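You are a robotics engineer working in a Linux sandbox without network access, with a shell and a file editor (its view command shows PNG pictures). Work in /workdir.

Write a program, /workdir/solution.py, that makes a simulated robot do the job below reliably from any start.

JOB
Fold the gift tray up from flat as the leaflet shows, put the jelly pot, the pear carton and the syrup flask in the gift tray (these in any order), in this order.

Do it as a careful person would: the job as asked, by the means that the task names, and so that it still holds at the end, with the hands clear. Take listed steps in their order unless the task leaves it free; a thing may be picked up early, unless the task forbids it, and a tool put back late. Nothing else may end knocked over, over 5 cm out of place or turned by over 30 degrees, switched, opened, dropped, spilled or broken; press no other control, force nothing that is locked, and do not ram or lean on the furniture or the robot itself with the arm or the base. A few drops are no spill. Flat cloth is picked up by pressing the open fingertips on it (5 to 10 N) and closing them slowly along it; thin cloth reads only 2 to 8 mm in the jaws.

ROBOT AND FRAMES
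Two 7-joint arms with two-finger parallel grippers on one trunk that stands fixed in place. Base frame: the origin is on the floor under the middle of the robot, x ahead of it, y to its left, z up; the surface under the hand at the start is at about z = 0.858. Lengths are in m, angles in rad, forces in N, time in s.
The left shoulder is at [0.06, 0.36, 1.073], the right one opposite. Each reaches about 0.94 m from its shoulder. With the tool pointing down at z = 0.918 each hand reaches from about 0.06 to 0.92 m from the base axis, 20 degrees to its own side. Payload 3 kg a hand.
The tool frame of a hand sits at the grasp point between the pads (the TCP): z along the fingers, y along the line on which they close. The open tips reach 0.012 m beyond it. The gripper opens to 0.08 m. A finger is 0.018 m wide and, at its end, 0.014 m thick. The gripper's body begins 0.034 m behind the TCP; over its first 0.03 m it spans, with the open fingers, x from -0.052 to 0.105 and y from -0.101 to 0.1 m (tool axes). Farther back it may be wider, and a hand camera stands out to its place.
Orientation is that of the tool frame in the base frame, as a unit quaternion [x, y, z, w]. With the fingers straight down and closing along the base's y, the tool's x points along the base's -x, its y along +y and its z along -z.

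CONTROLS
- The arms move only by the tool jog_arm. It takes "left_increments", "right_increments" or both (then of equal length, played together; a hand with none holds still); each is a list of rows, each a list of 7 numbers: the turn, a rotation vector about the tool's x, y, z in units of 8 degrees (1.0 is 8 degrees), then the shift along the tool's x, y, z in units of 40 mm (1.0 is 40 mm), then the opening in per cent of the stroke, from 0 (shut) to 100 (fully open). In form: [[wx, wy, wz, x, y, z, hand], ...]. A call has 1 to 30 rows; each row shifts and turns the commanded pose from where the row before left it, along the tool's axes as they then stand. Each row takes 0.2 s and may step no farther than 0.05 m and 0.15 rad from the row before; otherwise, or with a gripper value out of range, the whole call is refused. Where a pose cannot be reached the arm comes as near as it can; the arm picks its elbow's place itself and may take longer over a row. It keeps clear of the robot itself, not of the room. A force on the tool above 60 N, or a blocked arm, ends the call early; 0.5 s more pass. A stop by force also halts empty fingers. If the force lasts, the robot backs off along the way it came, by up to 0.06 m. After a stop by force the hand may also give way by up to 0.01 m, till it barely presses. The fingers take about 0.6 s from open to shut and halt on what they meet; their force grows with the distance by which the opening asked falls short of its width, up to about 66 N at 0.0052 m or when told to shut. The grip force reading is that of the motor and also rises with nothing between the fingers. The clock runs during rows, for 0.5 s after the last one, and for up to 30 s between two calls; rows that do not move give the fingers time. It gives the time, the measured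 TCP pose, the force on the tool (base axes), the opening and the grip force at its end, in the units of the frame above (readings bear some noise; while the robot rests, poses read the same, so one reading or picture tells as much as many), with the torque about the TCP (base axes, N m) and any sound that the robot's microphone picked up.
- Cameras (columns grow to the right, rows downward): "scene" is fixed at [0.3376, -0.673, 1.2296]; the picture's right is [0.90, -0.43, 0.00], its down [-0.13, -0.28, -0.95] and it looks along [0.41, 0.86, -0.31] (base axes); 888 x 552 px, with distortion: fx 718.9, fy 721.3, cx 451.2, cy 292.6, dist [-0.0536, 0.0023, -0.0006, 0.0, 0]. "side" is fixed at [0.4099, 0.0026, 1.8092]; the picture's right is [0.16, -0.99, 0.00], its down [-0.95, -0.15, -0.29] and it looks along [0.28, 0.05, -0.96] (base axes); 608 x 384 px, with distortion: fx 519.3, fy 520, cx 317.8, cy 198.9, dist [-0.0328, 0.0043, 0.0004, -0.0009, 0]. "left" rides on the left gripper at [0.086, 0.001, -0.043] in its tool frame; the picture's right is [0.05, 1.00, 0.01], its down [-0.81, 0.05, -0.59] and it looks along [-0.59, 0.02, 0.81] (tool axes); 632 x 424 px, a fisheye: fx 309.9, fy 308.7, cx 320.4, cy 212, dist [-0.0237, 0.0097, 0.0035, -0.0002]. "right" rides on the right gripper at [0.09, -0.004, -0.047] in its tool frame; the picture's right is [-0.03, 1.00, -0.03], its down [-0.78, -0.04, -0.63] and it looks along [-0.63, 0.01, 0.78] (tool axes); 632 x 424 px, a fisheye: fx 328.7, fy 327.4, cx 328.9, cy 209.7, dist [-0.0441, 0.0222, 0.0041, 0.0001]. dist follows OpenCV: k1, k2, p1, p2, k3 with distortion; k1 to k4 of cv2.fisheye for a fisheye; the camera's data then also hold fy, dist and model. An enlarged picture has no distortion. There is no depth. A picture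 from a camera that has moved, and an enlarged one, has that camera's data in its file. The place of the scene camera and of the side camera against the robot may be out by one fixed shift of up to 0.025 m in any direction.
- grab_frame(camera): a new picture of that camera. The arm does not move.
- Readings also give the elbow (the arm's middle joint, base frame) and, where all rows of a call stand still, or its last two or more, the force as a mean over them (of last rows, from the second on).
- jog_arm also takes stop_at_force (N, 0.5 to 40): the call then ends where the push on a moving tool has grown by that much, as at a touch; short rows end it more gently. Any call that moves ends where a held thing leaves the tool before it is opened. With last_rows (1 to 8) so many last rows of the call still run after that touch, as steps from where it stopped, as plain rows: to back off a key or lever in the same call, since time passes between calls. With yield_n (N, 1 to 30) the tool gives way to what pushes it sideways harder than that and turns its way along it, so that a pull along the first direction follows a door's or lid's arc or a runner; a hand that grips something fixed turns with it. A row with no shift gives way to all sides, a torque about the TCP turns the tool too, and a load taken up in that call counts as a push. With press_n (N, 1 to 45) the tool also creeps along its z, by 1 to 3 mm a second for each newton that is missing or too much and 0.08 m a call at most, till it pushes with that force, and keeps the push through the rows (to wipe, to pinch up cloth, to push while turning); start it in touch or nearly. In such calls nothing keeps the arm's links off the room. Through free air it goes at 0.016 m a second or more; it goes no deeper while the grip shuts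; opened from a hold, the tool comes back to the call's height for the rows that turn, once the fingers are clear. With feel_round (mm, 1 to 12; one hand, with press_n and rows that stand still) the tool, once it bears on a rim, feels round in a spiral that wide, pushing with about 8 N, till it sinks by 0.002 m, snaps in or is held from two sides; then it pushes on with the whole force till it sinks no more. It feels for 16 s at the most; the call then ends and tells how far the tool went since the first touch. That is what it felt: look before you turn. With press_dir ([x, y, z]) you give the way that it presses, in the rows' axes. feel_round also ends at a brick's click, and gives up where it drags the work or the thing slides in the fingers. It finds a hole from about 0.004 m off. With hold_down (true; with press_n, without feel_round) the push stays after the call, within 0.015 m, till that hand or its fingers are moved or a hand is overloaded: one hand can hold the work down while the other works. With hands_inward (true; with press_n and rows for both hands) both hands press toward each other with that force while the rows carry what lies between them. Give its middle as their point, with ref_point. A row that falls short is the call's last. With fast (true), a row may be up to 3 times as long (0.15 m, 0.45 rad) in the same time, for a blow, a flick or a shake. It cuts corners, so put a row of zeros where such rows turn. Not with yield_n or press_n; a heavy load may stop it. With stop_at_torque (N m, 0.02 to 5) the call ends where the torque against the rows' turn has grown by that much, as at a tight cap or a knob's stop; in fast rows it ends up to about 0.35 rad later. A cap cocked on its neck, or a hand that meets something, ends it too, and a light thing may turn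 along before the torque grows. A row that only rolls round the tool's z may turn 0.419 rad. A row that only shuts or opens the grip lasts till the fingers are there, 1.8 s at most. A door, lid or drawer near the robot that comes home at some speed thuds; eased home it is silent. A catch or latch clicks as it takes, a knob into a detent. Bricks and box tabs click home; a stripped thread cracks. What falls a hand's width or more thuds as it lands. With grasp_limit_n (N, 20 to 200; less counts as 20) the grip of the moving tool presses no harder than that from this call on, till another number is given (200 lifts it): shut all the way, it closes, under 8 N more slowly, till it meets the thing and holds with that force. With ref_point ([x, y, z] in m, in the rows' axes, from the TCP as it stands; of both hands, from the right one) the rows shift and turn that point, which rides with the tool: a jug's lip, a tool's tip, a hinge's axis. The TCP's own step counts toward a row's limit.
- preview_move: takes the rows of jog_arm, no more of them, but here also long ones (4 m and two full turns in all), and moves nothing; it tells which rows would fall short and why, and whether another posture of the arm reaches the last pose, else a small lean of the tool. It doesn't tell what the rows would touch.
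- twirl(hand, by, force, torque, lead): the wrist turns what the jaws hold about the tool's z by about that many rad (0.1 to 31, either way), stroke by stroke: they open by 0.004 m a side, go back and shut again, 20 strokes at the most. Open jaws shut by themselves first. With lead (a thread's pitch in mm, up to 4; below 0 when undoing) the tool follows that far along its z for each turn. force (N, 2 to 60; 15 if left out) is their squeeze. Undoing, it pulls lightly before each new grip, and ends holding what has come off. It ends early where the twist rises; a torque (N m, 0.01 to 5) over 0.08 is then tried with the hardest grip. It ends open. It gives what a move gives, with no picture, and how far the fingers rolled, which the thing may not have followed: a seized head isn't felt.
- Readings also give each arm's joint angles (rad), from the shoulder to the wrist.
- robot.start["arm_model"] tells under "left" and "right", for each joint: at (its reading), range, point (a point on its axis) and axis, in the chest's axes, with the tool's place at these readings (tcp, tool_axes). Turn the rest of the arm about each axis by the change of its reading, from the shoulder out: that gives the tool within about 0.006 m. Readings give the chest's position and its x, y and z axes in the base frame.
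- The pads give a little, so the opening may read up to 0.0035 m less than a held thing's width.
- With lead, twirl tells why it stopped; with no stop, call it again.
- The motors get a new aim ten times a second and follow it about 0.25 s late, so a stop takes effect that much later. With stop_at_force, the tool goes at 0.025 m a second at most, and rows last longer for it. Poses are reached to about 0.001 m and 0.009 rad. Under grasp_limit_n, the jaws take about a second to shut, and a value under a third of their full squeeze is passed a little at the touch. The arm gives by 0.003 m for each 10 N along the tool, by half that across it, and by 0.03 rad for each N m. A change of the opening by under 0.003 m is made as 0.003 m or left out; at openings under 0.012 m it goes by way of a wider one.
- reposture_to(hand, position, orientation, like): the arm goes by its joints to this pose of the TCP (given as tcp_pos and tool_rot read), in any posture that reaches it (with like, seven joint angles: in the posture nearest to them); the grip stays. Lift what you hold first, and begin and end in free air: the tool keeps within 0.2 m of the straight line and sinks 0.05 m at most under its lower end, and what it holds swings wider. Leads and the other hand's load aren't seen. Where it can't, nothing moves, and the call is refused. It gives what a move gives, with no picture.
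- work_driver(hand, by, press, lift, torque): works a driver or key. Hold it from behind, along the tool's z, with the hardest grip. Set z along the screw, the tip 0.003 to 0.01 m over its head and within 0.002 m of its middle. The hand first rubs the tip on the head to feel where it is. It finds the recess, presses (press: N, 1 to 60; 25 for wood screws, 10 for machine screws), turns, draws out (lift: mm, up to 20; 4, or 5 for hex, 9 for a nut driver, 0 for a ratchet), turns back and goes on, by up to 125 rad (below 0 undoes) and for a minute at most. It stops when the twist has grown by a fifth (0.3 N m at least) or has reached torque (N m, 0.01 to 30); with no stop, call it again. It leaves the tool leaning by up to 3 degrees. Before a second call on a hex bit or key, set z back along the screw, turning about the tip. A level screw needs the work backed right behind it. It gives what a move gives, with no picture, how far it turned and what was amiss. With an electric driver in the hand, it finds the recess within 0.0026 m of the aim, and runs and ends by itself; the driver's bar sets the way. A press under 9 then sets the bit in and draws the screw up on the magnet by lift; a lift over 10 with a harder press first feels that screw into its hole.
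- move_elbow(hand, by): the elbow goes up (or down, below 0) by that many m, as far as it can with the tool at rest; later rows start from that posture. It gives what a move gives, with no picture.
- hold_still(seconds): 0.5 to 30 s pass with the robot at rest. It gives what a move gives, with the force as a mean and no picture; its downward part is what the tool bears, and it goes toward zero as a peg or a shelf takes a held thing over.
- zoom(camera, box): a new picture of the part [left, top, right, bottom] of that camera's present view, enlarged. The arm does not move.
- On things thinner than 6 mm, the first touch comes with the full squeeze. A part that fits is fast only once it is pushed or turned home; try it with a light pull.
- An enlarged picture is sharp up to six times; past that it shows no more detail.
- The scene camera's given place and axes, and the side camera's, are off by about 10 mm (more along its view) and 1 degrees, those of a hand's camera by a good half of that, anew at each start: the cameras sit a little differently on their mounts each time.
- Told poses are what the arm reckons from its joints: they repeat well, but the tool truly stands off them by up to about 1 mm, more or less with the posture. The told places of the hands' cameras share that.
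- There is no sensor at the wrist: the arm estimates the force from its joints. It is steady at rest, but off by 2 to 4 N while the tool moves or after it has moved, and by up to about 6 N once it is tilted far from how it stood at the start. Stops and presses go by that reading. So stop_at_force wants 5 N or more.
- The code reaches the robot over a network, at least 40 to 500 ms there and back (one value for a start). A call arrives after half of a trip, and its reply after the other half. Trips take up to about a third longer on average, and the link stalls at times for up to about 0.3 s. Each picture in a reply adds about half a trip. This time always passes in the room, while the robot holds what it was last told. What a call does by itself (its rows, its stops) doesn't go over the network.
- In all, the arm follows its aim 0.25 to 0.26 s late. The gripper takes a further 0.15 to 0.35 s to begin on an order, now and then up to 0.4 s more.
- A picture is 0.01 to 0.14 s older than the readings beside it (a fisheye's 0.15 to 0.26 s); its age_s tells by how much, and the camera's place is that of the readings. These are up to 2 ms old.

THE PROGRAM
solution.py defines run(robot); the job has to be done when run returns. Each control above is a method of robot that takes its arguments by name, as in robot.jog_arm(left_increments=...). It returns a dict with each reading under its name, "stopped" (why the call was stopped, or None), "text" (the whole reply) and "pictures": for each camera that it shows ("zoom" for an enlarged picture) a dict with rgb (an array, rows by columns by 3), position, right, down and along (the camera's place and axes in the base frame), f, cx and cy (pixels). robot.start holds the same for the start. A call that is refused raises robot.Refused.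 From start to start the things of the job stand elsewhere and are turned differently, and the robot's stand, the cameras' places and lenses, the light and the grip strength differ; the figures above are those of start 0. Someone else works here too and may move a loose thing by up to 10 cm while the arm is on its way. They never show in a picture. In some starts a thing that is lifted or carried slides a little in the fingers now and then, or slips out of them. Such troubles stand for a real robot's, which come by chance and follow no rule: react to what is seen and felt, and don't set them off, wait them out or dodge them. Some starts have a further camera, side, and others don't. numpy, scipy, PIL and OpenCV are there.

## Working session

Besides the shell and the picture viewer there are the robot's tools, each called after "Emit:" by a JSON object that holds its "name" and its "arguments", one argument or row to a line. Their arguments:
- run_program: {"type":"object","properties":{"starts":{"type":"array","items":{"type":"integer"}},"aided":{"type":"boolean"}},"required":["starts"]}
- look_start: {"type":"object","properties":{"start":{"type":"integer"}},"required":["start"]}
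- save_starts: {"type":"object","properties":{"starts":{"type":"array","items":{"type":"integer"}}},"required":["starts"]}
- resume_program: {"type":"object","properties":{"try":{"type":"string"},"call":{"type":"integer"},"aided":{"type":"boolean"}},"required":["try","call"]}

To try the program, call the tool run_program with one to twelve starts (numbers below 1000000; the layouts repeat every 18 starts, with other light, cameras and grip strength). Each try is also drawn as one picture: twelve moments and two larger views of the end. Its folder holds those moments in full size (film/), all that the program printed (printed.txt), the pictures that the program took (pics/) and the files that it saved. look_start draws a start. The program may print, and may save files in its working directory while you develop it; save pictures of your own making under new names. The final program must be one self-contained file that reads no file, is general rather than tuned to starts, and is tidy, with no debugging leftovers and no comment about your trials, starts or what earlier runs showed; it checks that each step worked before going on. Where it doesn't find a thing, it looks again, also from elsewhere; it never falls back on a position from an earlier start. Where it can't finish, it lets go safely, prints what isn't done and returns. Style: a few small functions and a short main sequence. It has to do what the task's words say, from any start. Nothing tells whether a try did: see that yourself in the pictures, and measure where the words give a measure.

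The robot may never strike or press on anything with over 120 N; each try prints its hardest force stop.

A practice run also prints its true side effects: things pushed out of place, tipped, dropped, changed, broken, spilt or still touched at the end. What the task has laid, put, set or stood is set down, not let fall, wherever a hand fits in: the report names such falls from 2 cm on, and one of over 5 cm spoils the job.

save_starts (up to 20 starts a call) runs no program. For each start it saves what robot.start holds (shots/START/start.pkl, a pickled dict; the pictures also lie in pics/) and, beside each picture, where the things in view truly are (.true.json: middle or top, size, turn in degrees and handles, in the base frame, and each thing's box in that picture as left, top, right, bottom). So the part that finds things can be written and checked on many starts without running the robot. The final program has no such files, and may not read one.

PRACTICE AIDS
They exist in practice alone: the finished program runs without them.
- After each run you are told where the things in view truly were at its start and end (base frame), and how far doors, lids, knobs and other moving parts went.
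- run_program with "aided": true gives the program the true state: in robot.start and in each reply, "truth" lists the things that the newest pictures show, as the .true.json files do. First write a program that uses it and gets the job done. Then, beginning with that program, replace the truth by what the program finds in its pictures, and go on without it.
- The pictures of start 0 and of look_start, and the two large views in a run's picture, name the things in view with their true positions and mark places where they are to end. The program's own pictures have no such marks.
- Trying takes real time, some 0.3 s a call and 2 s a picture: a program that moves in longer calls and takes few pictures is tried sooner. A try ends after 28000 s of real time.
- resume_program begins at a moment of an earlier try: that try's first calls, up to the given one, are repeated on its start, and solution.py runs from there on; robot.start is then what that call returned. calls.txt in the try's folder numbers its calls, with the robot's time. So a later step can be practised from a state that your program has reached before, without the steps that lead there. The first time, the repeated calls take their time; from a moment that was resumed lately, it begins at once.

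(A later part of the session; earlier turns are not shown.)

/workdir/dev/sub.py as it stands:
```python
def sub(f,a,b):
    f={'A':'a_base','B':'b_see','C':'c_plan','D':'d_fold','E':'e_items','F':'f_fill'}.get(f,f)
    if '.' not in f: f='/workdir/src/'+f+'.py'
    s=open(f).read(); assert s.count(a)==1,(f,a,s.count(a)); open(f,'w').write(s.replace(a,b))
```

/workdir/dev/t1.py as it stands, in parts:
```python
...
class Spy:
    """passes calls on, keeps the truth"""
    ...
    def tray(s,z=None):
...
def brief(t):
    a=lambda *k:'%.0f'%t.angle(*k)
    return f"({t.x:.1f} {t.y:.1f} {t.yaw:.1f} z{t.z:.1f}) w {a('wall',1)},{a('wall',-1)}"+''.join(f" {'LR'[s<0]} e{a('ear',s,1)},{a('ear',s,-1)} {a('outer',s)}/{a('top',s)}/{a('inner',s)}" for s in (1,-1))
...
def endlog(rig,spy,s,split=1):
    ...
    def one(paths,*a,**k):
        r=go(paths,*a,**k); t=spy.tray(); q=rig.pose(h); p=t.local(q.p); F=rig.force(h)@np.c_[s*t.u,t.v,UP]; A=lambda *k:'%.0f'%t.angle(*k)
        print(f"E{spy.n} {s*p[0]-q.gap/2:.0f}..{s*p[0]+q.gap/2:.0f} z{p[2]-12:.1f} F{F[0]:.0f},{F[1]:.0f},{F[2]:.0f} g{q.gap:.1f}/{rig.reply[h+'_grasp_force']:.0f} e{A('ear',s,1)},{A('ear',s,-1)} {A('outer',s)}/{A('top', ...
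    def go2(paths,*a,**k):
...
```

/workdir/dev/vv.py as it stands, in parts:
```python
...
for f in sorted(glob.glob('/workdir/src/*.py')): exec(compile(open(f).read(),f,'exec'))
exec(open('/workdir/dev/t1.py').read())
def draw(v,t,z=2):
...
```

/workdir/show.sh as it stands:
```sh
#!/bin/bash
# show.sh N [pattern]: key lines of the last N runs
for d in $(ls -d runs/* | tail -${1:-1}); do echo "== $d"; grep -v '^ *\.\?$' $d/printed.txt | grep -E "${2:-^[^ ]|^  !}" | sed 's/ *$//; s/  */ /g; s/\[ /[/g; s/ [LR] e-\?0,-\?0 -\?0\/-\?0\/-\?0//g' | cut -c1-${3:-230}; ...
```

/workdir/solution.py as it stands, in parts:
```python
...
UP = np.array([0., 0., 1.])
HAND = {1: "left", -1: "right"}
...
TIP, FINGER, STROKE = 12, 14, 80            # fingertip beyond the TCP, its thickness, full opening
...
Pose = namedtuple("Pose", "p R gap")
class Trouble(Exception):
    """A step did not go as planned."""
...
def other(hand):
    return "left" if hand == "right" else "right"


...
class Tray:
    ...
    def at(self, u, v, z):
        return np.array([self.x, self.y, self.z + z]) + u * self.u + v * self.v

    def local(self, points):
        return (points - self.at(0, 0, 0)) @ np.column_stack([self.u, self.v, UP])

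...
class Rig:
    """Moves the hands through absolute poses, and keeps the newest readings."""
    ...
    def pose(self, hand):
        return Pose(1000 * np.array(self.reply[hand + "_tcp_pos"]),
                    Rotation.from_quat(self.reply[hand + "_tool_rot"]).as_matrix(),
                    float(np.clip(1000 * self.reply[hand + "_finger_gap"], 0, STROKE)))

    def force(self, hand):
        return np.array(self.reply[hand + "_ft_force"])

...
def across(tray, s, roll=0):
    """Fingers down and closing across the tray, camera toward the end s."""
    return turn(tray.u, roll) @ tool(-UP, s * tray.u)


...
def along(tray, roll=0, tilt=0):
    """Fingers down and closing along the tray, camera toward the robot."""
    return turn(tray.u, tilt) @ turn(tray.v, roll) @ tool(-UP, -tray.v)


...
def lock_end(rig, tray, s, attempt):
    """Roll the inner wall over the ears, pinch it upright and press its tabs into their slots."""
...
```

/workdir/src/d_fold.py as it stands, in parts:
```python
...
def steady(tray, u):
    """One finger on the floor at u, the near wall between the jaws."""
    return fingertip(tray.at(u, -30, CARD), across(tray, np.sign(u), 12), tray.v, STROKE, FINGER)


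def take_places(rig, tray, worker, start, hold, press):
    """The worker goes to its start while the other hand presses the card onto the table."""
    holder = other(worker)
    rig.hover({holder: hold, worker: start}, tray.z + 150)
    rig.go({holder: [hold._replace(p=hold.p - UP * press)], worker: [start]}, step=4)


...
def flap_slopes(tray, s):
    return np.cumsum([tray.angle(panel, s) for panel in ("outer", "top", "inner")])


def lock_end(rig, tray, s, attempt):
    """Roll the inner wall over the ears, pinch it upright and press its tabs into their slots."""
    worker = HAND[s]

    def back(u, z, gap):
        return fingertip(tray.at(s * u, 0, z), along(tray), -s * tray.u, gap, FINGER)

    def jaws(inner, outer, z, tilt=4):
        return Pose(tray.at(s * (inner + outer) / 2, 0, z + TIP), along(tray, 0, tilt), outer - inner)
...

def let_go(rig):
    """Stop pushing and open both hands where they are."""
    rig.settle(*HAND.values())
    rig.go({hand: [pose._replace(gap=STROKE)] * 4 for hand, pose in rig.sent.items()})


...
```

```bash
cd /workdir && ./show.sh 1 '^[^ ]|^  !' 170; grep -h '^E' runs/068_start4/printed.txt | head -40
```

```text
== runs/078_start4
(530.0 309.0 -13.0 z856.1) w 0,88 L e90,90 89/90/90 R e82,82 32/1/36
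E3 225..225 z58.9 F-1,-1,2 g0.0/20 e82,82 32/1/36 H[1.2 -0.8 0.5] 530.0 309.0
E4 224..224 z38.0 F1,-2,2 g0.0/19 e82,82 32/1/36 H[2.3 -16.4 39.9] 531.0 309.0
E5 224..224 z38.3 F1,-1,0 g0.0/19 e82,82 32/1/36 H[2.4 -15.8 39.8] 531.0 309.0
E6 174..174 z64.1 F2,-1,0 g0.0/19 e83,83 38/4/45 H[2.3 -15.3 39.6] 531.0 309.0
E7 149..168 z72.9 F2,-0,1 g19.7/0 e86,86 53/7/55 H[2.1 -14.9 39.3] 531.0 309.0
E8 126..166 z74.2 F2,-1,2 g39.4/0 e88,88 69/8/59 H[2.2 -15.2 39.7] 531.0 309.0
E9 109..158 z70.7 F1,-2,4 g49.3/0 e89,89 82/8/62 H[2.1 -14.7 39.3] 531.0 309.0
E10 94..138 z62.4 F1,-1,3 g44.1/0 e90,90 90/13/70 H[2.2 -14.3 39.4] 531.0 309.0
E11 78..130 z56.7 F2,-1,4 g51.6/0 e90,90 90/13/79 H[2. -14.2 39.2] 531.0 309.0
E12 82..129 z53.2 F-1,-1,5 g46.7/0 e89,89 87/13/88 H[1.8 -14.1 39.1] 531.0 309.0
E13 87..128 z47.3 F0,-1,5 g41.8/0 e89,89 83/12/103 H[1.9 -13.8 39. ] 531.0 309.0
E14 89..128 z37.8 F-0,-1,6 g38.9/0 e89,89 84/12/120 H[1.7 -13.8 38.9] 531.0 309.0
E15 89..128 z28.1 F-1,-0,5 g39.1/0 e89,89 88/11/132 H[1.7 -13.6 38.8] 532.0 309.0
E16 89..122 z27.2 F-1,-0,3 g33.6/1 e90,90 89/9/135 H[2.1 -13.5 38.6] 532.0 309.0
E17 91..119 z25.0 F-1,-2,3 g28.1/1 e90,90 90/9/139 H[1.9 -13.2 38.6] 532.0 309.0
E18 92..117 z23.2 F-2,-2,7 g24.6/2 e90,90 91/12/140 H[2. -12.9 38.3] 532.0 309.0
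E19 94..117 z20.0 F-4,-2,11 g22.6/3 e90,90 91/19/138 H[2.1 -12.5 38.3] 532.0 309.0
E20 99..114 z15.4 F-6,-1,11 g15.4/12 e90,90 91/37/131 H[1.3 -9.9 35.8] 532.0 308.0
E21 101..115 z10.3 F-1,-3,19 g13.9/5 e90,90 91/47/125 H[1.1 -9.2 35.8] 532.0 308.0
E22 104..115 z9.7 F2,-3,19 g10.7/13 e90,90 91/53/123 H[1.1 -9.1 35.7] 532.0 308.0
E23 102..115 z9.8 F-2,-1,3 g13.0/1 e90,90 90/53/122 H[1.8 -9.8 36.6] 532.0 308.0
E24 101..115 z8.0 F2,-2,21 g13.6/2 e90,90 89/70/105 H[1.2 -8.8 35.7] 532.0 308.0
E25 102..115 z7.9 F1,-2,22 g12.5/25 e90,90 90/70/106 H[1.4 -8.5 35.6] 532.0 308.0
E26 103..116 z8.6 F1,-1,3 g13.3/0 e90,90 90/64/112 H[1.6 -8.9 36.3] 532.0 308.0
E27 102..115 z7.8 F6,-3,26 g13.3/1 e90,90 90/69/107 H[1. -7.8 35. ] 533.0 308.0
E28 103..115 z7.8 F8,-3,27 g11.9/15 e90,90 90/69/107 H[0.7 -7.5 34.8] 533.0 308.0
E29 101..115 z7.9 F8,-4,28 g13.6/0 e90,90 90/69/107 H[0.7 -7.4 34.8] 533.0 308.0
E30 101..115 z7.8 F7,-5,30 g13.6/0 e90,90 90/69/107 H[0.9 -7.2 34.7] 533.0 308.0
E31 103..115 z7.8 F9,-4,31 g11.6/15 e90,90 90/70/106 H[0.7 -6.9 34.5] 533.0 308.0
E32 101..115 z7.8 F7,-4,30 g13.6/0 e90,90 91/69/108 H[0.8 -7. 34.4] 533.0 308.0
E33 101..115 z7.7 F9,-4,33 g13.6/0 e90,90 90/69/108 H[0.7 -6.7 34.2] 533.0 308.0
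E34 103..115 z7.7 F11,-5,36 g11.6/15 e90,90 90/70/106 H[0.5 -6.6 34. ] 533.0 308.0
E35 101..115 z7.9 F8,-3,34 g13.6/0 e90,90 90/69/108 H[0.5 -6.7 34.2] 533.0 308.0
E36 101..115 z7.8 F10,-4,38 g13.9/1 e90,90 90/69/108 H[0.3 -6.3 33.8] 533.0 308.0
E37 103..115 z7.8 F11,-6,38 g11.6/15 e90,90 90/70/106 H[0.3 -6. 33.7] 533.0 308.0
E38 101..115 z8.0 F10,-5,37 g13.6/3 e90,90 90/69/108 H[0.2 -6.1 34. ] 533.0 308.0
E39 101..115 z8.0 F11,-6,41 g13.6/3 e90,90 90/69/108 H[0. -5.7 33.5] 533.0 308.0
E40 103..114 z7.7 F15,-8,42 g11.6/15 e90,90 90/70/106 H[-0.2 -5.5 33.1] 533.0 308.0
E41 101..115 z7.6 F11,-6,42 g14.2/2 e91,91 91/69/108 H[-0. -5.7 33.5] 533.0 308.0
E42 101..115 z7.6 F10,-5,44 g14.2/2 e91,91 90/69/108 H[-0.1 -5.5 33.5] 533.0 308.0
E43 102..114 z7.8 F14,-6,46 g11.9/9 e90,90 90/70/106 H[-0.4 -5.3 33. ] 533.0 308.0
E44 102..114 z7.8 F14,-6,46 g11.9/9 e90,90 90/70/106 H[-0.3 -5.3 33. ] 533.0 308.0
E45 102..114 z7.8 F14,-7,49 g11.9/8 e90,90 90/70/106 H[-0.5 -5.2 32.8] 533.0 308.0
E46 102..114 z7.8 F14,-6,49 g11.9/9 e90,90 90/70/106 H[-0.8 -5.1 32.8] 533.0 308.0
E47 102..114 z7.8 F14,-7,49 g11.9/9 e90,90 90/70/106 H[-0.6 -5. 32.8] 533.0 308.0
E48 102..114 z7.9 F15,-7,52 g11.9/9 e90,90 90/70/106 H[-0.8 -4.8 32.4] 533.0 308.0
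E49 103..115 z7.8 F15,-7,52 g11.9/10 e90,90 90/70/106 H[-1. -4.6 32.4] 533.0 309.0
E50 103..115 z7.8 F15,-7,52 g11.9/10 e90,90 90/70/106 H[-1.2 -4.6 32.4] 533.0 309.0
E51 104..117 z8.5 F-2,0,7 g13.6/1 e90,90 90/69/109 H[0.6 -6.9 35.1] 533.0 309.0
E52 80..140 z9.1 F3,-0,8 g60.0/0 e90,90 90/60/85 H[0.5 -6.5 34.9] 533.0 309.0
(535.0 309.0 -13.2 z856.1) w 0,88 L e90,90 89/90/90 R e86,86 52/40/81
E57 188..188 z78.7 F-1,-2,2 g0.0/20 e86,86 52/40/81 H[3.3 -1.5 0.7] 535.0 309.0
E58 190..190 z58.5 F-0,-1,3 g0.0/19 e86,86 52/40/81 H[1.5 -15.8 37.4] 535.0 309.0
E59 190..190 z58.5 F1,-1,4 g0.0/19 e86,86 52/40/81 H[2.2 -15.3 38. ] 535.0 309.0
E60 145..165 z59.1 F1,-3,1 g20.0/0 e86,86 52/40/81 H[2.6 -15.3 37.9] 535.0 309.0
E61 107..147 z57.9 F1,-2,2 g40.0/0 e86,86 52/40/81 H[2.4 -14.7 38. ] 536.0 309.0
E62 99..139 z53.4 F1,-1,3 g40.0/0 e86,86 52/40/82 H[2.3 -14.5 37.8] 536.0 309.0
E63 92..134 z49.4 F0,-1,2 g42.9/0 e86,86 52/40/81 H[1.9 -14.3 37.4] 536.0 309.0
E64 90..131 z47.9 F12,-6,20 g41.2/6 e88,88 52/59/63 H[0.8 -13.2 35.5] 536.0 309.0
E65 91..131 z44.6 F12,-6,29 g40.6/6 e89,89 48/97/20 H[0.4 -12.6 35. ] 536.0 309.0
E66 92..129 z42.7 F19,-9,31 g37.4/9 e101,101 50/130/-20 H[-0.1 -11.9 34.1] 536.0 309.0
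 ! 67 stopped in row 1 (right hand): the force on the tool passed its limit at 60 N (the readings are from after the stop); the commanded pose is now the measured one
TROUBLE stopped in row 1 (right hand): the force on the tool passed its limit at 60 N (the readings are from after the stop); the commanded pose is now the measured one
E14 219..219 z69.6 F-1,-1,0 g0.0/20 e77,78 34/3/39
E15 219..219 z49.6 F-0,-1,2 g0.0/20 e77,78 34/3/38
E16 219..219 z49.6 F-0,-1,2 g0.0/19 e77,78 34/3/38
E17 173..173 z65.3 F0,0,0 g0.0/20 e77,78 39/4/44
E18 149..169 z73.6 F0,1,2 g19.7/0 e81,81 55/7/52
E19 127..166 z75.5 F1,0,2 g39.7/0 e86,86 71/8/55
E20 109..158 z72.7 F1,-1,3 g49.3/0 e88,88 84/8/56
E21 93..137 z64.7 F2,-2,4 g44.1/0 e90,90 91/12/66
E22 77..129 z58.0 F2,-2,3 g51.9/0 e91,91 91/14/75
E23 82..129 z54.7 F-0,-1,4 g47.0/0 e89,89 86/14/86
E24 85..127 z48.3 F-1,-1,4 g42.0/0 e88,88 83/14/99
E25 87..127 z40.0 F-3,-1,6 g39.4/1 e88,88 85/13/114
E26 88..127 z31.2 F-2,-1,5 g39.1/0 e89,89 89/13/126
E27 88..122 z29.4 F-4,2,3 g33.6/1 e90,90 89/12/129
E28 90..117 z28.0 F-2,-0,4 g27.8/1 e90,90 90/12/132
E29 91..115 z23.6 F-3,-1,6 g24.1/1 e90,90 90/17/133
E31 96..115 z16.6 F1,-0,7 g18.6/4 e90,90 90/36/127
E32 103..115 z15.5 F5,2,4 g11.6/11 e90,90 91/51/123
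E33 105..115 z12.0 F5,-1,14 g10.1/8 e90,90 91/56/121
E34 105..115 z9.2 F4,-2,18 g10.1/6 e90,90 90/58/120
E35 105..115 z8.8 F3,-4,25 g9.9/7 e90,90 90/61/118
E36 105..115 z8.0 F2,-8,28 g10.4/7 e90,90 90/69/110
E37 105..115 z7.0 F2,-6,31 g10.7/8 e90,90 90/81/98
E38 104..115 z6.1 F3,-7,34 g11.3/6 e90,90 89/88/93
E39 104..115 z5.7 F1,-10,38 g11.3/6 e90,90 89/91/89
E40 104..115 z5.6 F1,-12,44 g11.0/6 e90,90 89/92/89
E41 105..115 z6.1 F6,2,4 g10.4/7 e90,90 90/90/89
E42 70..150 z6.2 F-2,-0,3 g80.0/0 e90,90 89/89/90
```

```bash
cd /workdir && python3 - <<'EOF'
exec(open('/workdir/dev/sub.py').read())
sub('dev/t1.py'," H{rig.force(other(h))@np.c_[s*t.u,t.v,UP]} {t.x:.1f} {t.y:.1f}\")"," H{rig.force(other(h))@np.c_[s*t.u,UP]} tilt{np.degrees(q.R[:,2]@np.c_[s*t.u,t.v])} yaw{np.degrees(q.R[:,1]@t.v):.1f}\")")
EOF
grep -n '' runs/078_start4/calls.txt | sed -n '146,150p'
cat > dev/t3.py <<'EOF'
def run(robot):
    spy=Spy(robot); rig=Rig(spy); spy.grab_frame(camera='left'); spy.grab_frame(camera='right'); t=tray=spy.tray(); t.z+=.6; s=-1; worker='right'
    def jaws(inner, outer, z, tilt=4):
        return Pose(tray.at(s * (inner + outer) / 2, 0, z + TIP), along(tray, 0, tilt), outer - inner)
    try:
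        print(brief(t))
        go=endlog(rig,spy,-1,1)
        rig.go({worker: [jaws(95, 119, 20), jaws(98, 119, 13), jaws(105, 118, 9)]}, step=3)
        rig.go({worker: [jaws(107.5, 115.5, 9)]*4+[jaws(109.5, 113.5, 9)]*4+[jaws(105, 118, 9)]*3+[jaws(105, 118, -2)]*2}, step=3)
        rig.go({worker: [jaws(107.5, 115.5, -2)]*4+[jaws(109.5, 113.5, -2)]*4+[jaws(111.5, 111.5, -2)]*4+[jaws(105, 118, -2)]*3+[jaws(105, 118, -10)]*3}, step=3)
        spy.grab_frame(camera='left'); spy.grab_frame(camera='right')
    except Trouble as e: print('TROUBLE',e)
    finally: print(' '*3000+'.')
EOF
cat src/*.py dev/t1.py dev/t3.py > solution.py
```

```text
146:146 359.9 s jog_arm
147:147 361.5 s jog_arm
148:148 363.0 s jog_arm
149:149 364.8 s jog_arm
150:150 366.2 s jog_arm
```

Emit:
{"name": "resume_program", "arguments": {
  "try": "078_start4",
  "call": 148,
  "aided": true
}}

```text
start 4: the program ran to its end; ended at 387 s after 16 calls; force stops 0; side effects: gift tray is still touched; gift tray left roll is still touched; picture: runs/079_start4/film.png
truly, at the start (base frame, m): gift tray middle [0.735, 0.206, 0.857], turned 65.0 degrees; jelly pot middle [0.551, -0.071, 0.899], turned -104.0 degrees; gift tray inside top [0.732, 0.208, 0.859], turned 65.0 degrees; pear carton middle [0.633, -0.087, 0.912], turned -139.0 degrees; syrup flask middle [0.704, -0.12, 0.931], turned -46.0 degrees; hazelnut cup middle [0.58, -0.33, 0.893], turned -176.0 degrees; gift tray right board middle [0.627, -0.096, 0.862], turned -106.0 degrees; gift tray back wall middle [0.653, 0.244, 0.857], turned to 0.0 degrees (shut 90.0, open 0.0); gift tray right back ear middle [0.713, 0.37, 0.857], turned to 0.0 degrees (shut 90.0, open 0.0); juice glass middle [0.744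, 0.541, 0.898], turned 78.0 degrees; gift tray right outer wall middle [0.794, 0.331, 0.857], turned to 0.0 degrees (shut 90.0, open 0.0); gift tray right wall top middle [0.805, 0.355, 0.857], turned to 0.0 degrees (shut 90.0, open 0.0); gift tray left back ear middle [0.596, 0.118, 0.857], turned to 0.0 degrees (shut 90.0, open 0.0); gift tray right inner wall middle [0.816, 0.38, 0.857], turned to 0.0 degrees (shut 90.0, open 0.0); oat cup middle [0.598, -0.469, 0.893], turned -160.0 degrees; gift tray left inner wall middle [0.654, 0.032, 0.857], turned to 0.0 degrees (shut 90.0, open 0.0)
truly, at the end (base frame, m): gift tray middle [0.532, 0.308, 0.857], turned 77.0 degrees; jelly pot middle [0.551, -0.071, 0.899], turned -104.0 degrees; pear carton middle [0.633, -0.087, 0.912], turned -139.0 degrees; syrup flask middle [0.704, -0.12, 0.931], turned -46.0 degrees; gift tray left outer wall middle [0.507, 0.198, 0.881], turned to 90.7 degrees (shut 90.0, open 0.0); gift tray left inner wall middle [0.508, 0.205, 0.884], turned to 109.8 degrees (shut 90.0, open 0.0); gift tray left wall top middle [0.507, 0.202, 0.906], turned to 68.5 degrees (shut 90.0, open 0.0); gift tray left back ear middle [0.471, 0.21, 0.881], turned to 90.8 degrees (shut 90.0, open 0.0); gift tray back wall middle [0.467, 0.323, 0.881], turned to 88.5 degrees (shut 90.0, open 0.0); gift tray right inner wall middle [0.557, 0.412, 0.882], turned to 89.6 degrees (shut 90.0, open 0.0); gift tray right outer wall middle [0.559, 0.419, 0.881], turned to 89.4 degrees (shut 90.0, open 0.0); gift tray right wall top middle [0.558, 0.415, 0.905], turned to 89.5 degrees (shut 90.0, open 0.0); gift tray right front ear middle [0.595, 0.407, 0.881], turned to 89.6 degrees (shut 90.0, open 0.0);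 gift tray front wall middle [0.598, 0.293, 0.881], turned to 88.5 degrees (shut 90.0, open 0.0); juice glass middle [0.744, 0.541, 0.898], turned 78.0 degrees; gift tray right board middle [0.627, -0.096, 0.862], turned -106.0 degrees
truly, parts that move: gift tray back wall turns from 90 (shut) to 0 (open) degrees: 0 at the start, 0 to 88.5 on the way, 88.5 at the end; gift tray right back ear turns from 90 (shut) to 0 (open) degrees: 0 at the start, 0 to 89.6 on the way, 89.6 at the end; gift tray right outer wall turns from 90 (shut) to 0 (open) degrees: 0 at the start, 0 to 89.4 on the way, 89.4 at the end; gift tray right wall top turns from 90 (shut) to 0 (open) degrees: 0 at the start, 0 to 89.5 on the way, 89.5 at the end; gift tray left back ear turns from 90 (shut) to 0 (open) degrees: 0 at the start, 0 to 90.8 on the way, 90.8 at the end; gift tray right inner wall turns from 90 (shut) to 0 (open) degrees: 0 at the start, 0 to 89.6 on the way, 89.6 at the end; gift tray left inner wall turns from 90 (shut) to 0 (open) degrees: 0 at the start, 0 to 140.9 on the way, 109.8 at the end; gift tray left wall top turns from 90 (shut) to 0 (open) degrees: 1.4 at the start, 1.4 to 70 on the way, 68.5 at the end
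                                                                                                                                                                                                                                                                                                                                                                                                                                                                                                                                                                                                                                                                                                                                                                                                                                                                                                                                                                                                                                                                                                                                                                                                                                                                                                                                                                                                                                                                                                                                                                                                                                                                                                                                                                                                                                                                                                                                                                                                                                                                                                                                                                                                                                                                                                                                                                                                                                                                                                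                                                                                                  .
```

```bash
cd /workdir && ./show.sh 1 '^[^ ]|^  [ !]' 170; ls runs/079_start4/pics
```

```text
== runs/079_start4
(532.0 309.0 -13.0 z856.1) w 0,88 L e90,90 89/90/90 R e90,90 90/9/139
E3 93..117 z23.7 F-2,-5,6 g24.6/2 e90,90 91/10/141 H[2. 38.4] tilt[-0.3 -4.1] yaw-0.2
E4 94..116 z20.8 F-4,-5,11 g21.7/3 e90,90 91/18/138 H[2.3 38.3] tilt[-0.7 -4. ] yaw0.1
E5 99..114 z16.5 F-9,-3,10 g15.4/12 e90,90 91/36/131 H[1.8 36.6] tilt[-0.6 -3.8] yaw-0.3
E6 104..114 z14.3 F0,-4,10 g10.7/13 e90,90 91/50/125 H[1.5 36.1] tilt[-0.2 -3.8] yaw-0.2
E7 106..115 z13.5 F-2,-3,8 g9.0/25 e90,90 91/57/122 H[1.7 36.2] tilt[0.3 -3.8] yaw0.0
E8 102..115 z13.6 F-2,1,3 g13.3/2 e90,90 91/50/124 H[1.9 36.5] tilt[0.3 -3.8] yaw0.0
E9 101..115 z8.6 F2,-5,19 g13.3/2 e90,90 90/64/111 H[1.5 35.5] tilt[-0.4 -3.4] yaw-0.1
E10 105..114 z8.2 F6,-6,19 g9.3/5 e90,90 90/70/110 H[1.1 35.1] tilt[-0.2 -3.4] yaw-0.1
E11 105..114 z8.2 F6,-6,19 g9.3/24 e90,90 90/70/110 H[1.2 35.1] tilt[-0.1 -3.4] yaw-0.1
E12 105..114 z8.2 F6,-6,19 g9.3/25 e90,90 90/70/110 H[1.2 35.1] tilt[-0.1 -3.4] yaw-0.1
E13 103..116 z8.2 F5,-6,18 g13.3/0 e90,90 91/68/110 H[1.2 35. ] tilt[-0.6 -3.1] yaw0.0
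E14 102..115 z7.7 F12,-8,31 g13.3/0 e91,91 91/68/110 H[0.5 34.1] tilt[-1.3 -2.5] yaw0.0
189_left.json
189_left.png
190_right.json
190_right.png
204_left.json
204_left.png
205_right.json
205_right.png
```

```bash
cd /workdir && for r in 069 070 071 072; do echo == $r; grep -hE '^E|heard|stopped' runs/${r}_start0/printed.txt | sed 's/ *$//' | awk '{ if ($0 ~ /^E/) { split($3,a,"z"); if (a[2]+0<17) print } else print }' | cut -c1-100 | head -24; done
```

```text
== 069
E20 107..117 z15.9 F-1,-10,48 g9.7/1 e102,103 141/21/56
E21 107..117 z15.4 F-2,-10,52 g10.1/2 e93,93 141/18/58
  ! 23 stopped in row 1 (right hand): the force on the tool passed its limit at 83 N (the readings a
TROUBLE stopped in row 1 (right hand): the force on the tool passed its limit at 83 N (the readings 
== 070
E15 95..116 z13.6 F-1,-0,3 g20.5/0 e90,90 90/43/121
  ! 16 stopped in row 6 (left hand): the held thing left the tool; the commanded pose is now the mea
E17 106..114 z13.2 F4,1,-1 g8.6/66 e90,90 91/57/123
E18 106..114 z13.6 F7,-4,18 g8.6/67 e90,90 91/57/122
E19 106..114 z13.6 F7,-8,28 g8.6/66 e90,90 91/57/122
E20 106..114 z13.6 F8,-11,36 g8.6/66 e90,90 91/57/122
E21 106..114 z13.5 F8,-14,44 g8.6/66 e90,90 91/58/122
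E22 106..114 z13.5 F8,-16,49 g8.6/66 e90,90 91/58/121
E23 106..114 z13.5 F8,-18,55 g8.6/66 e90,90 91/58/121
E24 106..114 z13.5 F7,0,2 g8.6/66 e90,90 91/58/121
E25 68..148 z12.6 F1,0,1 g79.9/0 e85,85 57/34/80
  ! 45 stopped in row 4 (right hand): the held thing left the tool; the commanded pose is now the me
E46 105..115 z13.9 F6,4,12 g9.7/6 e90,90 90/59/120
E47 105..115 z11.0 F6,3,13 g9.7/6 e90,90 90/59/120
E48 105..115 z9.3 F7,0,17 g9.7/6 e90,90 90/59/119
E49 105..115 z9.2 F9,-2,23 g9.7/6 e90,90 90/60/119
E50 105..115 z9.0 F10,-3,27 g10.1/7 e90,90 90/62/117
E51 104..115 z8.8 F12,-2,28 g10.1/8 e90,90 90/63/115
E52 104..115 z8.6 F13,-5,32 g10.4/10 e90,90 90/65/113
E53 104..115 z8.4 F14,-4,36 g10.4/12 e90,90 90/67/111
  ! 54 stopped in row 2 (right hand): the held thing left the tool; the commanded pose is now the me
E55 105..114 z8.1 F13,-6,40 g9.0/66 e90,90 90/70/110
E56 105..114 z8.0 F14,-6,48 g9.0/66 e90,90 90/71/109
E57 69..149 z9.7 F1,4,7 g79.9/0 e90,90 89/56/72
== 071
E15 96..118 z15.0 F-1,0,4 g21.6/0 e90,90 90/42/122
E16 102..115 z13.9 F-6,2,0 g13.0/3 e90,90 91/47/125
  ! 17 stopped in row 1 (left hand): the held thing left the tool; the commanded pose is now the mea
E18 102..115 z10.2 F-4,-3,7 g13.0/1 e90,90 90/52/123
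E19 102..115 z9.9 F-4,-5,17 g12.6/0 e90,90 90/53/121
E20 102..115 z9.3 F-5,-9,23 g13.0/2 e90,90 90/58/117
E21 102..115 z8.7 F-4,-12,29 g13.0/3 e90,90 90/64/112
E22 102..115 z8.4 F-6,-11,31 g13.0/4 e90,90 90/67/108
E23 102..115 z7.9 F-6,-13,37 g13.3/4 e90,90 90/70/105
E24 102..115 z7.8 F-6,-15,42 g13.3/4 e90,90 90/70/105
E25 102..115 z7.7 F-6,-17,48 g13.3/4 e90,90 90/70/105
E26 102..115 z7.6 F-4,-19,53 g13.3/5 e90,90 90/70/105
  ! 27 stopped in row 1 (left hand): the held thing left the tool; the commanded pose is now the mea
E28 102..115 z8.8 F-2,3,6 g13.0/2 e90,90 90/68/107
E29 77..137 z8.9 F4,-1,7 g59.8/0 e90,90 91/67/75
  ! 49 stopped in row 1 (right hand): the held thing left the tool; the commanded pose is now the me
E50 104..117 z10.1 F-4,1,5 g13.0/2 e90,90 91/54/122
E51 104..116 z9.6 F0,-0,12 g12.6/1 e90,90 90/56/120
E52 104..116 z9.1 F-1,-1,17 g12.6/1 e90,90 90/61/116
E53 103..115 z8.3 F1,-3,20 g12.6/0 e90,90 90/67/109
E54 103..115 z8.1 F1,-3,24 g12.6/0 e90,90 90/69/107
E55 103..115 z8.0 F4,-5,28 g12.6/0 e90,90 90/69/107
E56 103..115 z8.0 F4,-6,30 g12.6/0 e90,90 90/69/107
E57 102..115 z7.9 F6,-7,34 g12.6/0 e90,90 90/69/107
== 072
E7 103..115 z11.0 F-5,-2,6 g11.9/4 e90,90 90/52/123
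E8 104..117 z8.3 F-2,-7,22 g13.3/0 e90,90 90/70/108
E9 104..117 z8.1 F-1,-11,32 g13.0/0 e90,90 90/70/109
  ! 10 heard: click, click
E10 103..116 z5.8 F-1,-7,30 g13.3/0 e90,90 89/92/88
E11 103..116 z5.7 F-1,-10,38 g13.3/0 e90,90 90/92/88
E12 103..117 z5.5 F-1,-12,44 g13.3/0 e90,90 90/92/88
E13 79..139 z6.3 F1,1,6 g60.1/0 e90,90 90/91/88
E32 105..118 z10.5 F-1,2,2 g13.0/0 e84,84 15/0/41
E33 105..118 z4.3 F-1,3,6 g13.3/0 e84,84 0/0/40
E34 105..118 z4.1 F2,-0,14 g12.6/0 e84,84 -0/0/40
E35 104..117 z4.1 F2,-0,19 g13.0/0 e85,85 -0/0/40
E36 104..117 z3.9 F3,-1,24 g13.3/0 e85,85 -0/0/40
E37 104..117 z3.9 F3,-3,28 g12.6/1 e85,85 -0/0/40
E38 104..116 z3.9 F5,-4,32 g12.6/0 e85,85 -0/0/40
E39 104..117 z3.8 F6,-5,36 g13.0/0 e85,85 -0/0/40
E40 106..116 z3.9 F7,-6,39 g10.4/0 e86,86 -0/0/40
E41 103..116 z3.5 F7,-5,42 g13.7/0 e85,86 -0/0/40
E42 104..116 z3.5 F8,-7,46 g11.5/18 e86,86 -0/0/40
E43 79..140 z4.5 F-2,-0,4 g60.5/0 e79,77 -0/0/40
```

```bash
cd /workdir && tail -3 runs/077_start4/calls.txt
cat > dev/t3.py <<'EOF'
def run(robot):
    spy=Spy(robot); rig=Rig(spy); spy.grab_frame(camera='left'); spy.grab_frame(camera='right'); t=spy.tray(); t.z+=.6
    def look():
        rig.look({"left": (t.at(140, 0, 170), across(t, 1)),"right": (t.at(-140, 0, 170), across(t, -1))}); r=spy.tray(t.z); print(brief(r)); return r
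    try:
        print(brief(t))
        for k in range(2):
            go=endlog(rig,spy,-1,0); lock_end(rig,t,-1,k); rig.go=go; t=look()
            if rig.clicked: break
    except Trouble as e:
        print('TROUBLE',e); print(rig.reply['text']); print(*[t.local(rig.pose(h).p) for h in HAND.values()])
        spy.zoom(camera='scene',box=[300,150,600,400]); spy.grab_frame(camera='left'); spy.grab_frame(camera='right')
    finally: print(' '*3000+'.')
EOF
cat src/*.py dev/t1.py dev/t3.py > solution.py
```

```text
136 348.8 s jog_arm
137 351.1 s jog_arm
138 353.8 s jog_arm
```

Emit:
{"name": "resume_program", "arguments": {
  "try": "075_start4",
  "call": 131,
  "aided": true
}}

```text
start 4: the program ran to its end; ended at 429 s after 32 calls; force stops 0; side effects: none; picture: runs/080_start4/film.png
truly, at the start (base frame, m): gift tray middle [0.735, 0.206, 0.857], turned 65.0 degrees; jelly pot middle [0.551, -0.071, 0.899], turned -104.0 degrees; gift tray inside top [0.732, 0.208, 0.859], turned 65.0 degrees; pear carton middle [0.633, -0.087, 0.912], turned -139.0 degrees; syrup flask middle [0.704, -0.12, 0.931], turned -46.0 degrees; hazelnut cup middle [0.58, -0.33, 0.893], turned -176.0 degrees; gift tray right board middle [0.627, -0.096, 0.862], turned -106.0 degrees; gift tray back wall middle [0.653, 0.244, 0.857], turned to 0.0 degrees (shut 90.0, open 0.0); gift tray right back ear middle [0.713, 0.37, 0.857], turned to 0.0 degrees (shut 90.0, open 0.0); juice glass middle [0.744, 0.541, 0.898], turned 78.0 degrees; gift tray right outer wall middle [0.794, 0.331, 0.857], turned to 0.0 degrees (shut 90.0, open 0.0); gift tray right wall top middle [0.805, 0.355, 0.857], turned to 0.0 degrees (shut 90.0, open 0.0); gift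 tray left back ear middle [0.596, 0.118, 0.857], turned to 0.0 degrees (shut 90.0, open 0.0); gift tray right inner wall middle [0.816, 0.38, 0.857], turned to 0.0 degrees (shut 90.0, open 0.0); oat cup middle [0.598, -0.469, 0.893], turned -160.0 degrees; gift tray left inner wall middle [0.654, 0.032, 0.857], turned to 0.0 degrees (shut 90.0, open 0.0)
truly, at the end (base frame, m): gift tray middle [0.535, 0.31, 0.857], turned 77.0 degrees; jelly pot middle [0.551, -0.071, 0.899], turned -104.0 degrees; gift tray inside top [0.531, 0.311, 0.859], turned 77.0 degrees; pear carton middle [0.633, -0.087, 0.912], turned -139.0 degrees; syrup flask middle [0.704, -0.12, 0.931], turned -46.0 degrees; gift tray left inner wall middle [0.504, 0.177, 0.911], turned to 9.1 degrees (shut 90.0, open 0.0); gift tray right wall top middle [0.56, 0.418, 0.905], turned to 89.5 degrees (shut 90.0, open 0.0); gift tray left wall top middle [0.501, 0.163, 0.889], turned to 77.4 degrees (shut 90.0, open 0.0); gift tray right outer wall middle [0.561, 0.421, 0.881], turned to 89.4 degrees (shut 90.0, open 0.0); gift tray right inner wall middle [0.559, 0.414, 0.882], turned to 89.7 degrees (shut 90.0, open 0.0); gift tray left back ear middle [0.473, 0.209, 0.881], turned to 83.7 degrees (shut 90.0, open 0.0); gift tray right back ear middle [0.523, 0.426, 0.881], turned to 89.6 degrees (shut 90.0, open 0.0); gift tray left front ear middle [0.546, 0.192, 0.881], turned to 83.9 degrees (shut 90.0, open 0.0); gift tray right front ear middle [0.597, 0.409, 0.881], turned to 89.6 degrees (shut 90.0, open 0.0); gift tray left outer wall middle [0.505, 0.181, 0.871], turned to 35.9 degrees (shut 90.0, open 0.0); gift tray back wall middle [0.47, 0.325, 0.881], turned to 88.5 degrees (shut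 90.0, open 0.0)
truly, parts that move: gift tray back wall turns from 90 (shut) to 0 (open) degrees: 0 at the start, 0 to 88.5 on the way, 88.5 at the end; gift tray right back ear turns from 90 (shut) to 0 (open) degrees: 0 at the start, 0 to 89.6 on the way, 89.6 at the end; gift tray right outer wall turns from 90 (shut) to 0 (open) degrees: 0 at the start, 0 to 89.4 on the way, 89.4 at the end; gift tray right wall top turns from 90 (shut) to 0 (open) degrees: 0 at the start, 0 to 89.5 on the way, 89.5 at the end; gift tray left back ear turns from 90 (shut) to 0 (open) degrees: 0 at the start, 0 to 110.6 on the way, 83.7 at the end; gift tray right inner wall turns from 90 (shut) to 0 (open) degrees: 0 at the start, 0 to 89.7 on the way, 89.7 at the end; gift tray left inner wall turns from 90 (shut) to 0 (open) degrees: 0 at the start, -32.5 to 130.7 on the way, 9.1 at the end; gift tray left wall top turns from 90 (shut) to 0 (open) degrees: 1.4 at the start, 1.4 to 138.5 on the way, 77.4 at the end
                                                                                                                                                                                                                                                                                                                                                                                                                                                                                                                                                                                                                                                                                                                                                                                                                                                                                                                                                                                                                                                                                                                                                                                                                                                                                                                                                                                                                                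                                                                                                                                                                                                                                                                                                                                                                                                                                                                                                                                                                                                                                                                                                                                                                                                                                                                                                                                                                                                                                                                                                                                                                  .
```

```bash
cd /workdir && ./show.sh 1 '^[^ ]|^  [ !]' 170; ls runs/080_start4/pics
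```

```text
== runs/080_start4
(530.0 309.0 -13.0 z856.1) w 0,88 L e90,90 89/90/90 R e82,82 32/1/36
E3 225..225 z58.5 F-1,-1,3 g0.0/20 e82,82 32/1/36 H[1.1 0.2] tilt[0.1 0.2] yaw-0.1
E4 224..224 z39.3 F2,-1,3 g0.0/19 e82,82 32/1/36 H[1.9 34.9] tilt[-0.1 -0.2] yaw-0.1
E5 86..128 z48.3 F0,-0,4 g41.8/0 e89,89 84/13/100 H[1.8 34.6] tilt[-0.1 -0.2] yaw-0.1
E6 89..127 z30.5 F-1,-1,7 g38.9/1 e89,89 87/11/129 H[1.4 34.5] tilt[0. -0.1] yaw-0.1
E7 99..114 z16.0 F-8,0,11 g15.4/11 e90,90 91/36/131 H[2.6 33.3] tilt[-0.4 -4.1] yaw-0.3
E8 102..115 z9.0 F1,-2,16 g13.3/1 e90,90 90/62/113 H[2.1 33. ] tilt[-0.2 -3.8] yaw-0.3
E9 102..115 z8.1 F0,-4,19 g12.8/0 e90,90 90/70/108 H[1.8 32.5] tilt[-0.6 -3.1] yaw-0.4
E10 104..115 z8.1 F5,-5,26 g11.3/8 e90,90 90/70/108 H[1.4 32. ] tilt[-0.2 -3.4] yaw-0.5
E11 103..115 z8.1 F9,-7,31 g11.3/9 e90,90 90/70/108 H[1. 31.4] tilt[-0.3 -3.3] yaw-0.4
E12 103..115 z8.1 F10,-7,34 g11.6/9 e90,90 90/70/108 H[0.8 31.1] tilt[-0.4 -3.2] yaw-0.4
E13 103..115 z8.0 F12,-8,38 g11.6/9 e90,90 90/70/108 H[0.6 30.8] tilt[-0.4 -3.2] yaw-0.4
E14 103..115 z8.0 F11,-8,41 g11.6/9 e90,90 90/70/108 H[0.7 30.7] tilt[-0.6 -3.1] yaw-0.4
E15 103..115 z8.0 F12,-9,44 g11.6/10 e90,90 90/70/107 H[0.3 30.4] tilt[-0.7 -3.1] yaw-0.4
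E16 103..115 z7.9 F14,-10,48 g11.9/10 e90,90 90/70/107 H[0. 30.1] tilt[-0.8 -2.9] yaw-0.1
E17 100..114 z7.9 F15,-11,48 g14.2/4 e91,91 90/69/108 H[-1.1 29.8] tilt[-1.6 -2. ] yaw0.1
E18 79..139 z9.3 F1,-3,5 g60.3/0 e90,90 90/58/86 H[0.8 32.3] tilt[0.3 -3.9] yaw-0.1
(533.0 310.0 -13.0 z856.1) w 0,88 L e90,90 89/90/90 R e86,86 52/40/74
E23 188..188 z78.1 F1,-2,2 g0.0/20 e86,86 52/40/74 H[1.2 2.1] tilt[-0.3 0.2] yaw0.5
E24 190..190 z59.0 F0,-0,2 g0.0/20 e86,86 52/40/74 H[2. 37.4] tilt[0.3 0.2] yaw-0.1
E25 91..134 z49.8 F2,-1,2 g42.9/0 e86,86 52/41/76 H[2. 37.] tilt[0.3 0.2] yaw-0.4
E26 91..131 z44.3 F11,-5,29 g39.7/6 e88,88 48/101/14 H[0.9 35. ] tilt[0.8 0.2] yaw-0.3
E27 93..127 z42.8 F13,-9,56 g34.5/25 e110,111 53/138/-32 H[-0.2 32.8] tilt[-0.2 -2.7] yaw0.4
E28 82..142 z42.1 F1,-3,4 g60.6/0 e84,83 34/96/9 H[2.3 36.8] tilt[0.1 -3.9] yaw-0.1
(535.0 310.0 -13.2 z856.1) w 0,88 L e90,90 89/90/90 R e84,84 36/77/9
169_right.json
169_right.png
170_left.json
170_left.png
171_right.json
171_right.png
193_left.json
193_left.png
194_right.json
194_right.png
204_left.json
204_left.png
205_right.json
205_right.png
```

```bash
cd /workdir && python3 - <<'EOF'
s=open('src/d_fold.py').read()
a=s.index('def lock_end'); b=s.index('def let_go')
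s=s[:a]+'''def astride(tray, s, inner, outer, z, tilt=0):
    """The jaws astride an end wall, their pads that far from the tray's middle and their tips that high."""
    return Pose(tray.at(s * (inner + outer) / 2, 0, z + TIP), along(tray, 0, tilt), outer - inner)


def press_home(rig, tray, s):
    """Press on the wall's top with the palm, harder and harder, until the tabs click into their slots.

    A pinch brings the tabs over the slots, but must not last, as it also brakes them.
    """
    worker, give = HAND[s], np.zeros(3)
    for z in (9, -2, -6, -10, -13, -15, -17, -19, -21, -23):
        pose = astride(tray, s, 105, 118, z, 4)
        pose = pose._replace(p=pose.p + give)
        pinch = [] if rig.clicked else [pose._replace(gap=0)] * 3
        rig.go({worker: [pose, *pinch, *[pose] * 3]}, step=2, grasp_limit_n=28)
        if rig.force(worker)[2] > (42 if rig.clicked else 50):
            return
        give += rig.force(worker) * [.15, .15, 0]


def lock_end(rig, tray, s, attempt):
    """Roll the inner wall over the ears, pinch it upright and press it home."""
    worker = HAND[s]

    def jaws(*stations):
        return [astride(tray, s, *station) for station in stations]

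    if flap_slopes(tray, s)[2] > 135:
        sweep = jaws((189, 189, 56), (144, 164, 56), (106, 158, 54), (105, 157, 50), (98, 146, 47), (89, 132, 43))
    else:
        sweep = jaws((224, 224, 38), (174, 174, 64), (149, 169, 72), (127, 167, 74), (109, 159, 70), (94, 138, 62),
                     (78, 130, 56), (83, 130, 52), (87, 129, 46))
    take_places(rig, tray, worker, sweep[0], steady(tray, -75 * s), 14)
    if rig.go({worker: sweep}, step=7, stop_at_force=18):
        raise Trouble("the end wall does not give way")
    # The outer pad keeps off the wall until the step in the finger has passed the wall's top.
    rig.go({worker: jaws((89, 128, 37), (90, 128, 28), (90, 128, 28))}, step=4)
    if tray.local(rig.pose(worker).p)[2] > 39 + TIP:
        raise Trouble("the inner wall jams")
    rig.go({worker: jaws((90, 123, 27, 4), (91, 119, 25, 4), (95, 119, 20, 4), (98, 119, 13, 4))}, step=3)
    for _ in range(3):
        if not rig.clicked:
            press_home(rig, tray, s)
    z = tray.local(rig.pose(worker).p)[2] - TIP - 1
    rig.go({worker: jaws((105, 118, z, 4), *[(80, 140, z, 4)] * 4)}, step=4)


'''+s[b:]
open('src/d_fold.py','w').write(s)
EOF
cat src/*.py dev/t1.py dev/t3.py > solution.py; tail -2 runs/075_start4/calls.txt
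```

```text
150 395.0 s grab_frame
151 395.5 s grab_frame
```

Emit:
{"name": "resume_program", "arguments": {
  "try": "075_start4",
  "call": 131,
  "aided": true
}}

```text
start 4: the program ran to its end; ended at 387 s after 22 calls; force stops 0; side effects: none; picture: runs/081_start4/film.png
truly, at the start (base frame, m): gift tray middle [0.735, 0.206, 0.857], turned 65.0 degrees; jelly pot middle [0.551, -0.071, 0.899], turned -104.0 degrees; gift tray inside top [0.732, 0.208, 0.859], turned 65.0 degrees; pear carton middle [0.633, -0.087, 0.912], turned -139.0 degrees; syrup flask middle [0.704, -0.12, 0.931], turned -46.0 degrees; hazelnut cup middle [0.58, -0.33, 0.893], turned -176.0 degrees; gift tray right board middle [0.627, -0.096, 0.862], turned -106.0 degrees; gift tray back wall middle [0.653, 0.244, 0.857], turned to 0.0 degrees (shut 90.0, open 0.0); gift tray right back ear middle [0.713, 0.37, 0.857], turned to 0.0 degrees (shut 90.0, open 0.0); juice glass middle [0.744, 0.541, 0.898], turned 78.0 degrees; gift tray right outer wall middle [0.794, 0.331, 0.857], turned to 0.0 degrees (shut 90.0, open 0.0); gift tray right wall top middle [0.805, 0.355, 0.857], turned to 0.0 degrees (shut 90.0, open 0.0); gift tray left back ear middle [0.596, 0.118, 0.857], turned to 0.0 degrees (shut 90.0, open 0.0); gift tray right inner wall middle [0.816, 0.38, 0.857], turned to 0.0 degrees (shut 90.0, open 0.0); oat cup middle [0.598, -0.469, 0.893], turned -160.0 degrees; gift tray left inner wall middle [0.654, 0.032, 0.857], turned to 0.0 degrees (shut 90.0, open 0.0)
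truly, at the end (base frame, m): gift tray middle [0.533, 0.308, 0.857], turned 77.0 degrees; jelly pot middle [0.551, -0.071, 0.899], turned -104.0 degrees; gift tray inside top [0.529, 0.309, 0.859], turned 77.0 degrees; pear carton middle [0.633, -0.087, 0.912], turned -139.0 degrees; syrup flask middle [0.704, -0.12, 0.931], turned -46.0 degrees; gift tray right wall top middle [0.558, 0.416, 0.905], turned to 89.5 degrees (shut 90.0, open 0.0); gift tray left wall top middle [0.508, 0.201, 0.905], turned to 87.8 degrees (shut 90.0, open 0.0); gift tray right outer wall middle [0.559, 0.419, 0.881], turned to 89.4 degrees (shut 90.0, open 0.0); gift tray right inner wall middle [0.558, 0.412, 0.882], turned to 89.7 degrees (shut 90.0, open 0.0); gift tray left outer wall middle [0.507, 0.198, 0.881], turned to 89.4 degrees (shut 90.0, open 0.0); gift tray left inner wall middle [0.509, 0.205, 0.882], turned to 91.3 degrees (shut 90.0, open 0.0); gift tray right back ear middle [0.522, 0.424, 0.88], turned to 89.6 degrees (shut 90.0, open 0.0); gift tray left back ear middle [0.471, 0.21, 0.88], turned to 89.6 degrees (shut 90.0, open 0.0); gift tray right front ear middle [0.595, 0.407, 0.88], turned to 89.6 degrees (shut 90.0, open 0.0); gift tray left front ear middle [0.544, 0.193, 0.88], turned to 89.6 degrees (shut 90.0, open 0.0); gift tray back wall middle [0.468, 0.324, 0.881], turned to 89.3 degrees (shut 90.0, open 0.0)
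truly, parts that move: gift tray back wall turns from 90 (shut) to 0 (open) degrees: 0 at the start, 0 to 89.3 on the way, 89.3 at the end; gift tray right back ear turns from 90 (shut) to 0 (open) degrees: 0 at the start, 0 to 89.6 on the way, 89.6 at the end; gift tray right outer wall turns from 90 (shut) to 0 (open) degrees: 0 at the start, 0 to 89.4 on the way, 89.4 at the end; gift tray right wall top turns from 90 (shut) to 0 (open) degrees: 0 at the start, 0 to 89.5 on the way, 89.5 at the end; gift tray left back ear turns from 90 (shut) to 0 (open) degrees: 0 at the start, 0 to 90.2 on the way, 89.6 at the end; gift tray right inner wall turns from 90 (shut) to 0 (open) degrees: 0 at the start, 0 to 89.7 on the way, 89.7 at the end; gift tray left inner wall turns from 90 (shut) to 0 (open) degrees: 0 at the start, 0 to 138 on the way, 91.3 at the end; gift tray left wall top turns from 90 (shut) to 0 (open) degrees: 1.4 at the start, 1.4 to 89.3 on the way, 87.8 at the end
                                                                                                                                                                                                                                                                                                                                                                                                                                                                                                                                                                                                                                                                                                                                                                                                                                                                                                                                                                                                                                                                                                                                                                                                                                                                                                                                                                                                                                                        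                                                                                                                                                                                                                                                                                                                                                                                                                                                                                                                                                                                                                                                                                                                                                                                                                                                                                                                                                                                                                                                                                                                                          .
```

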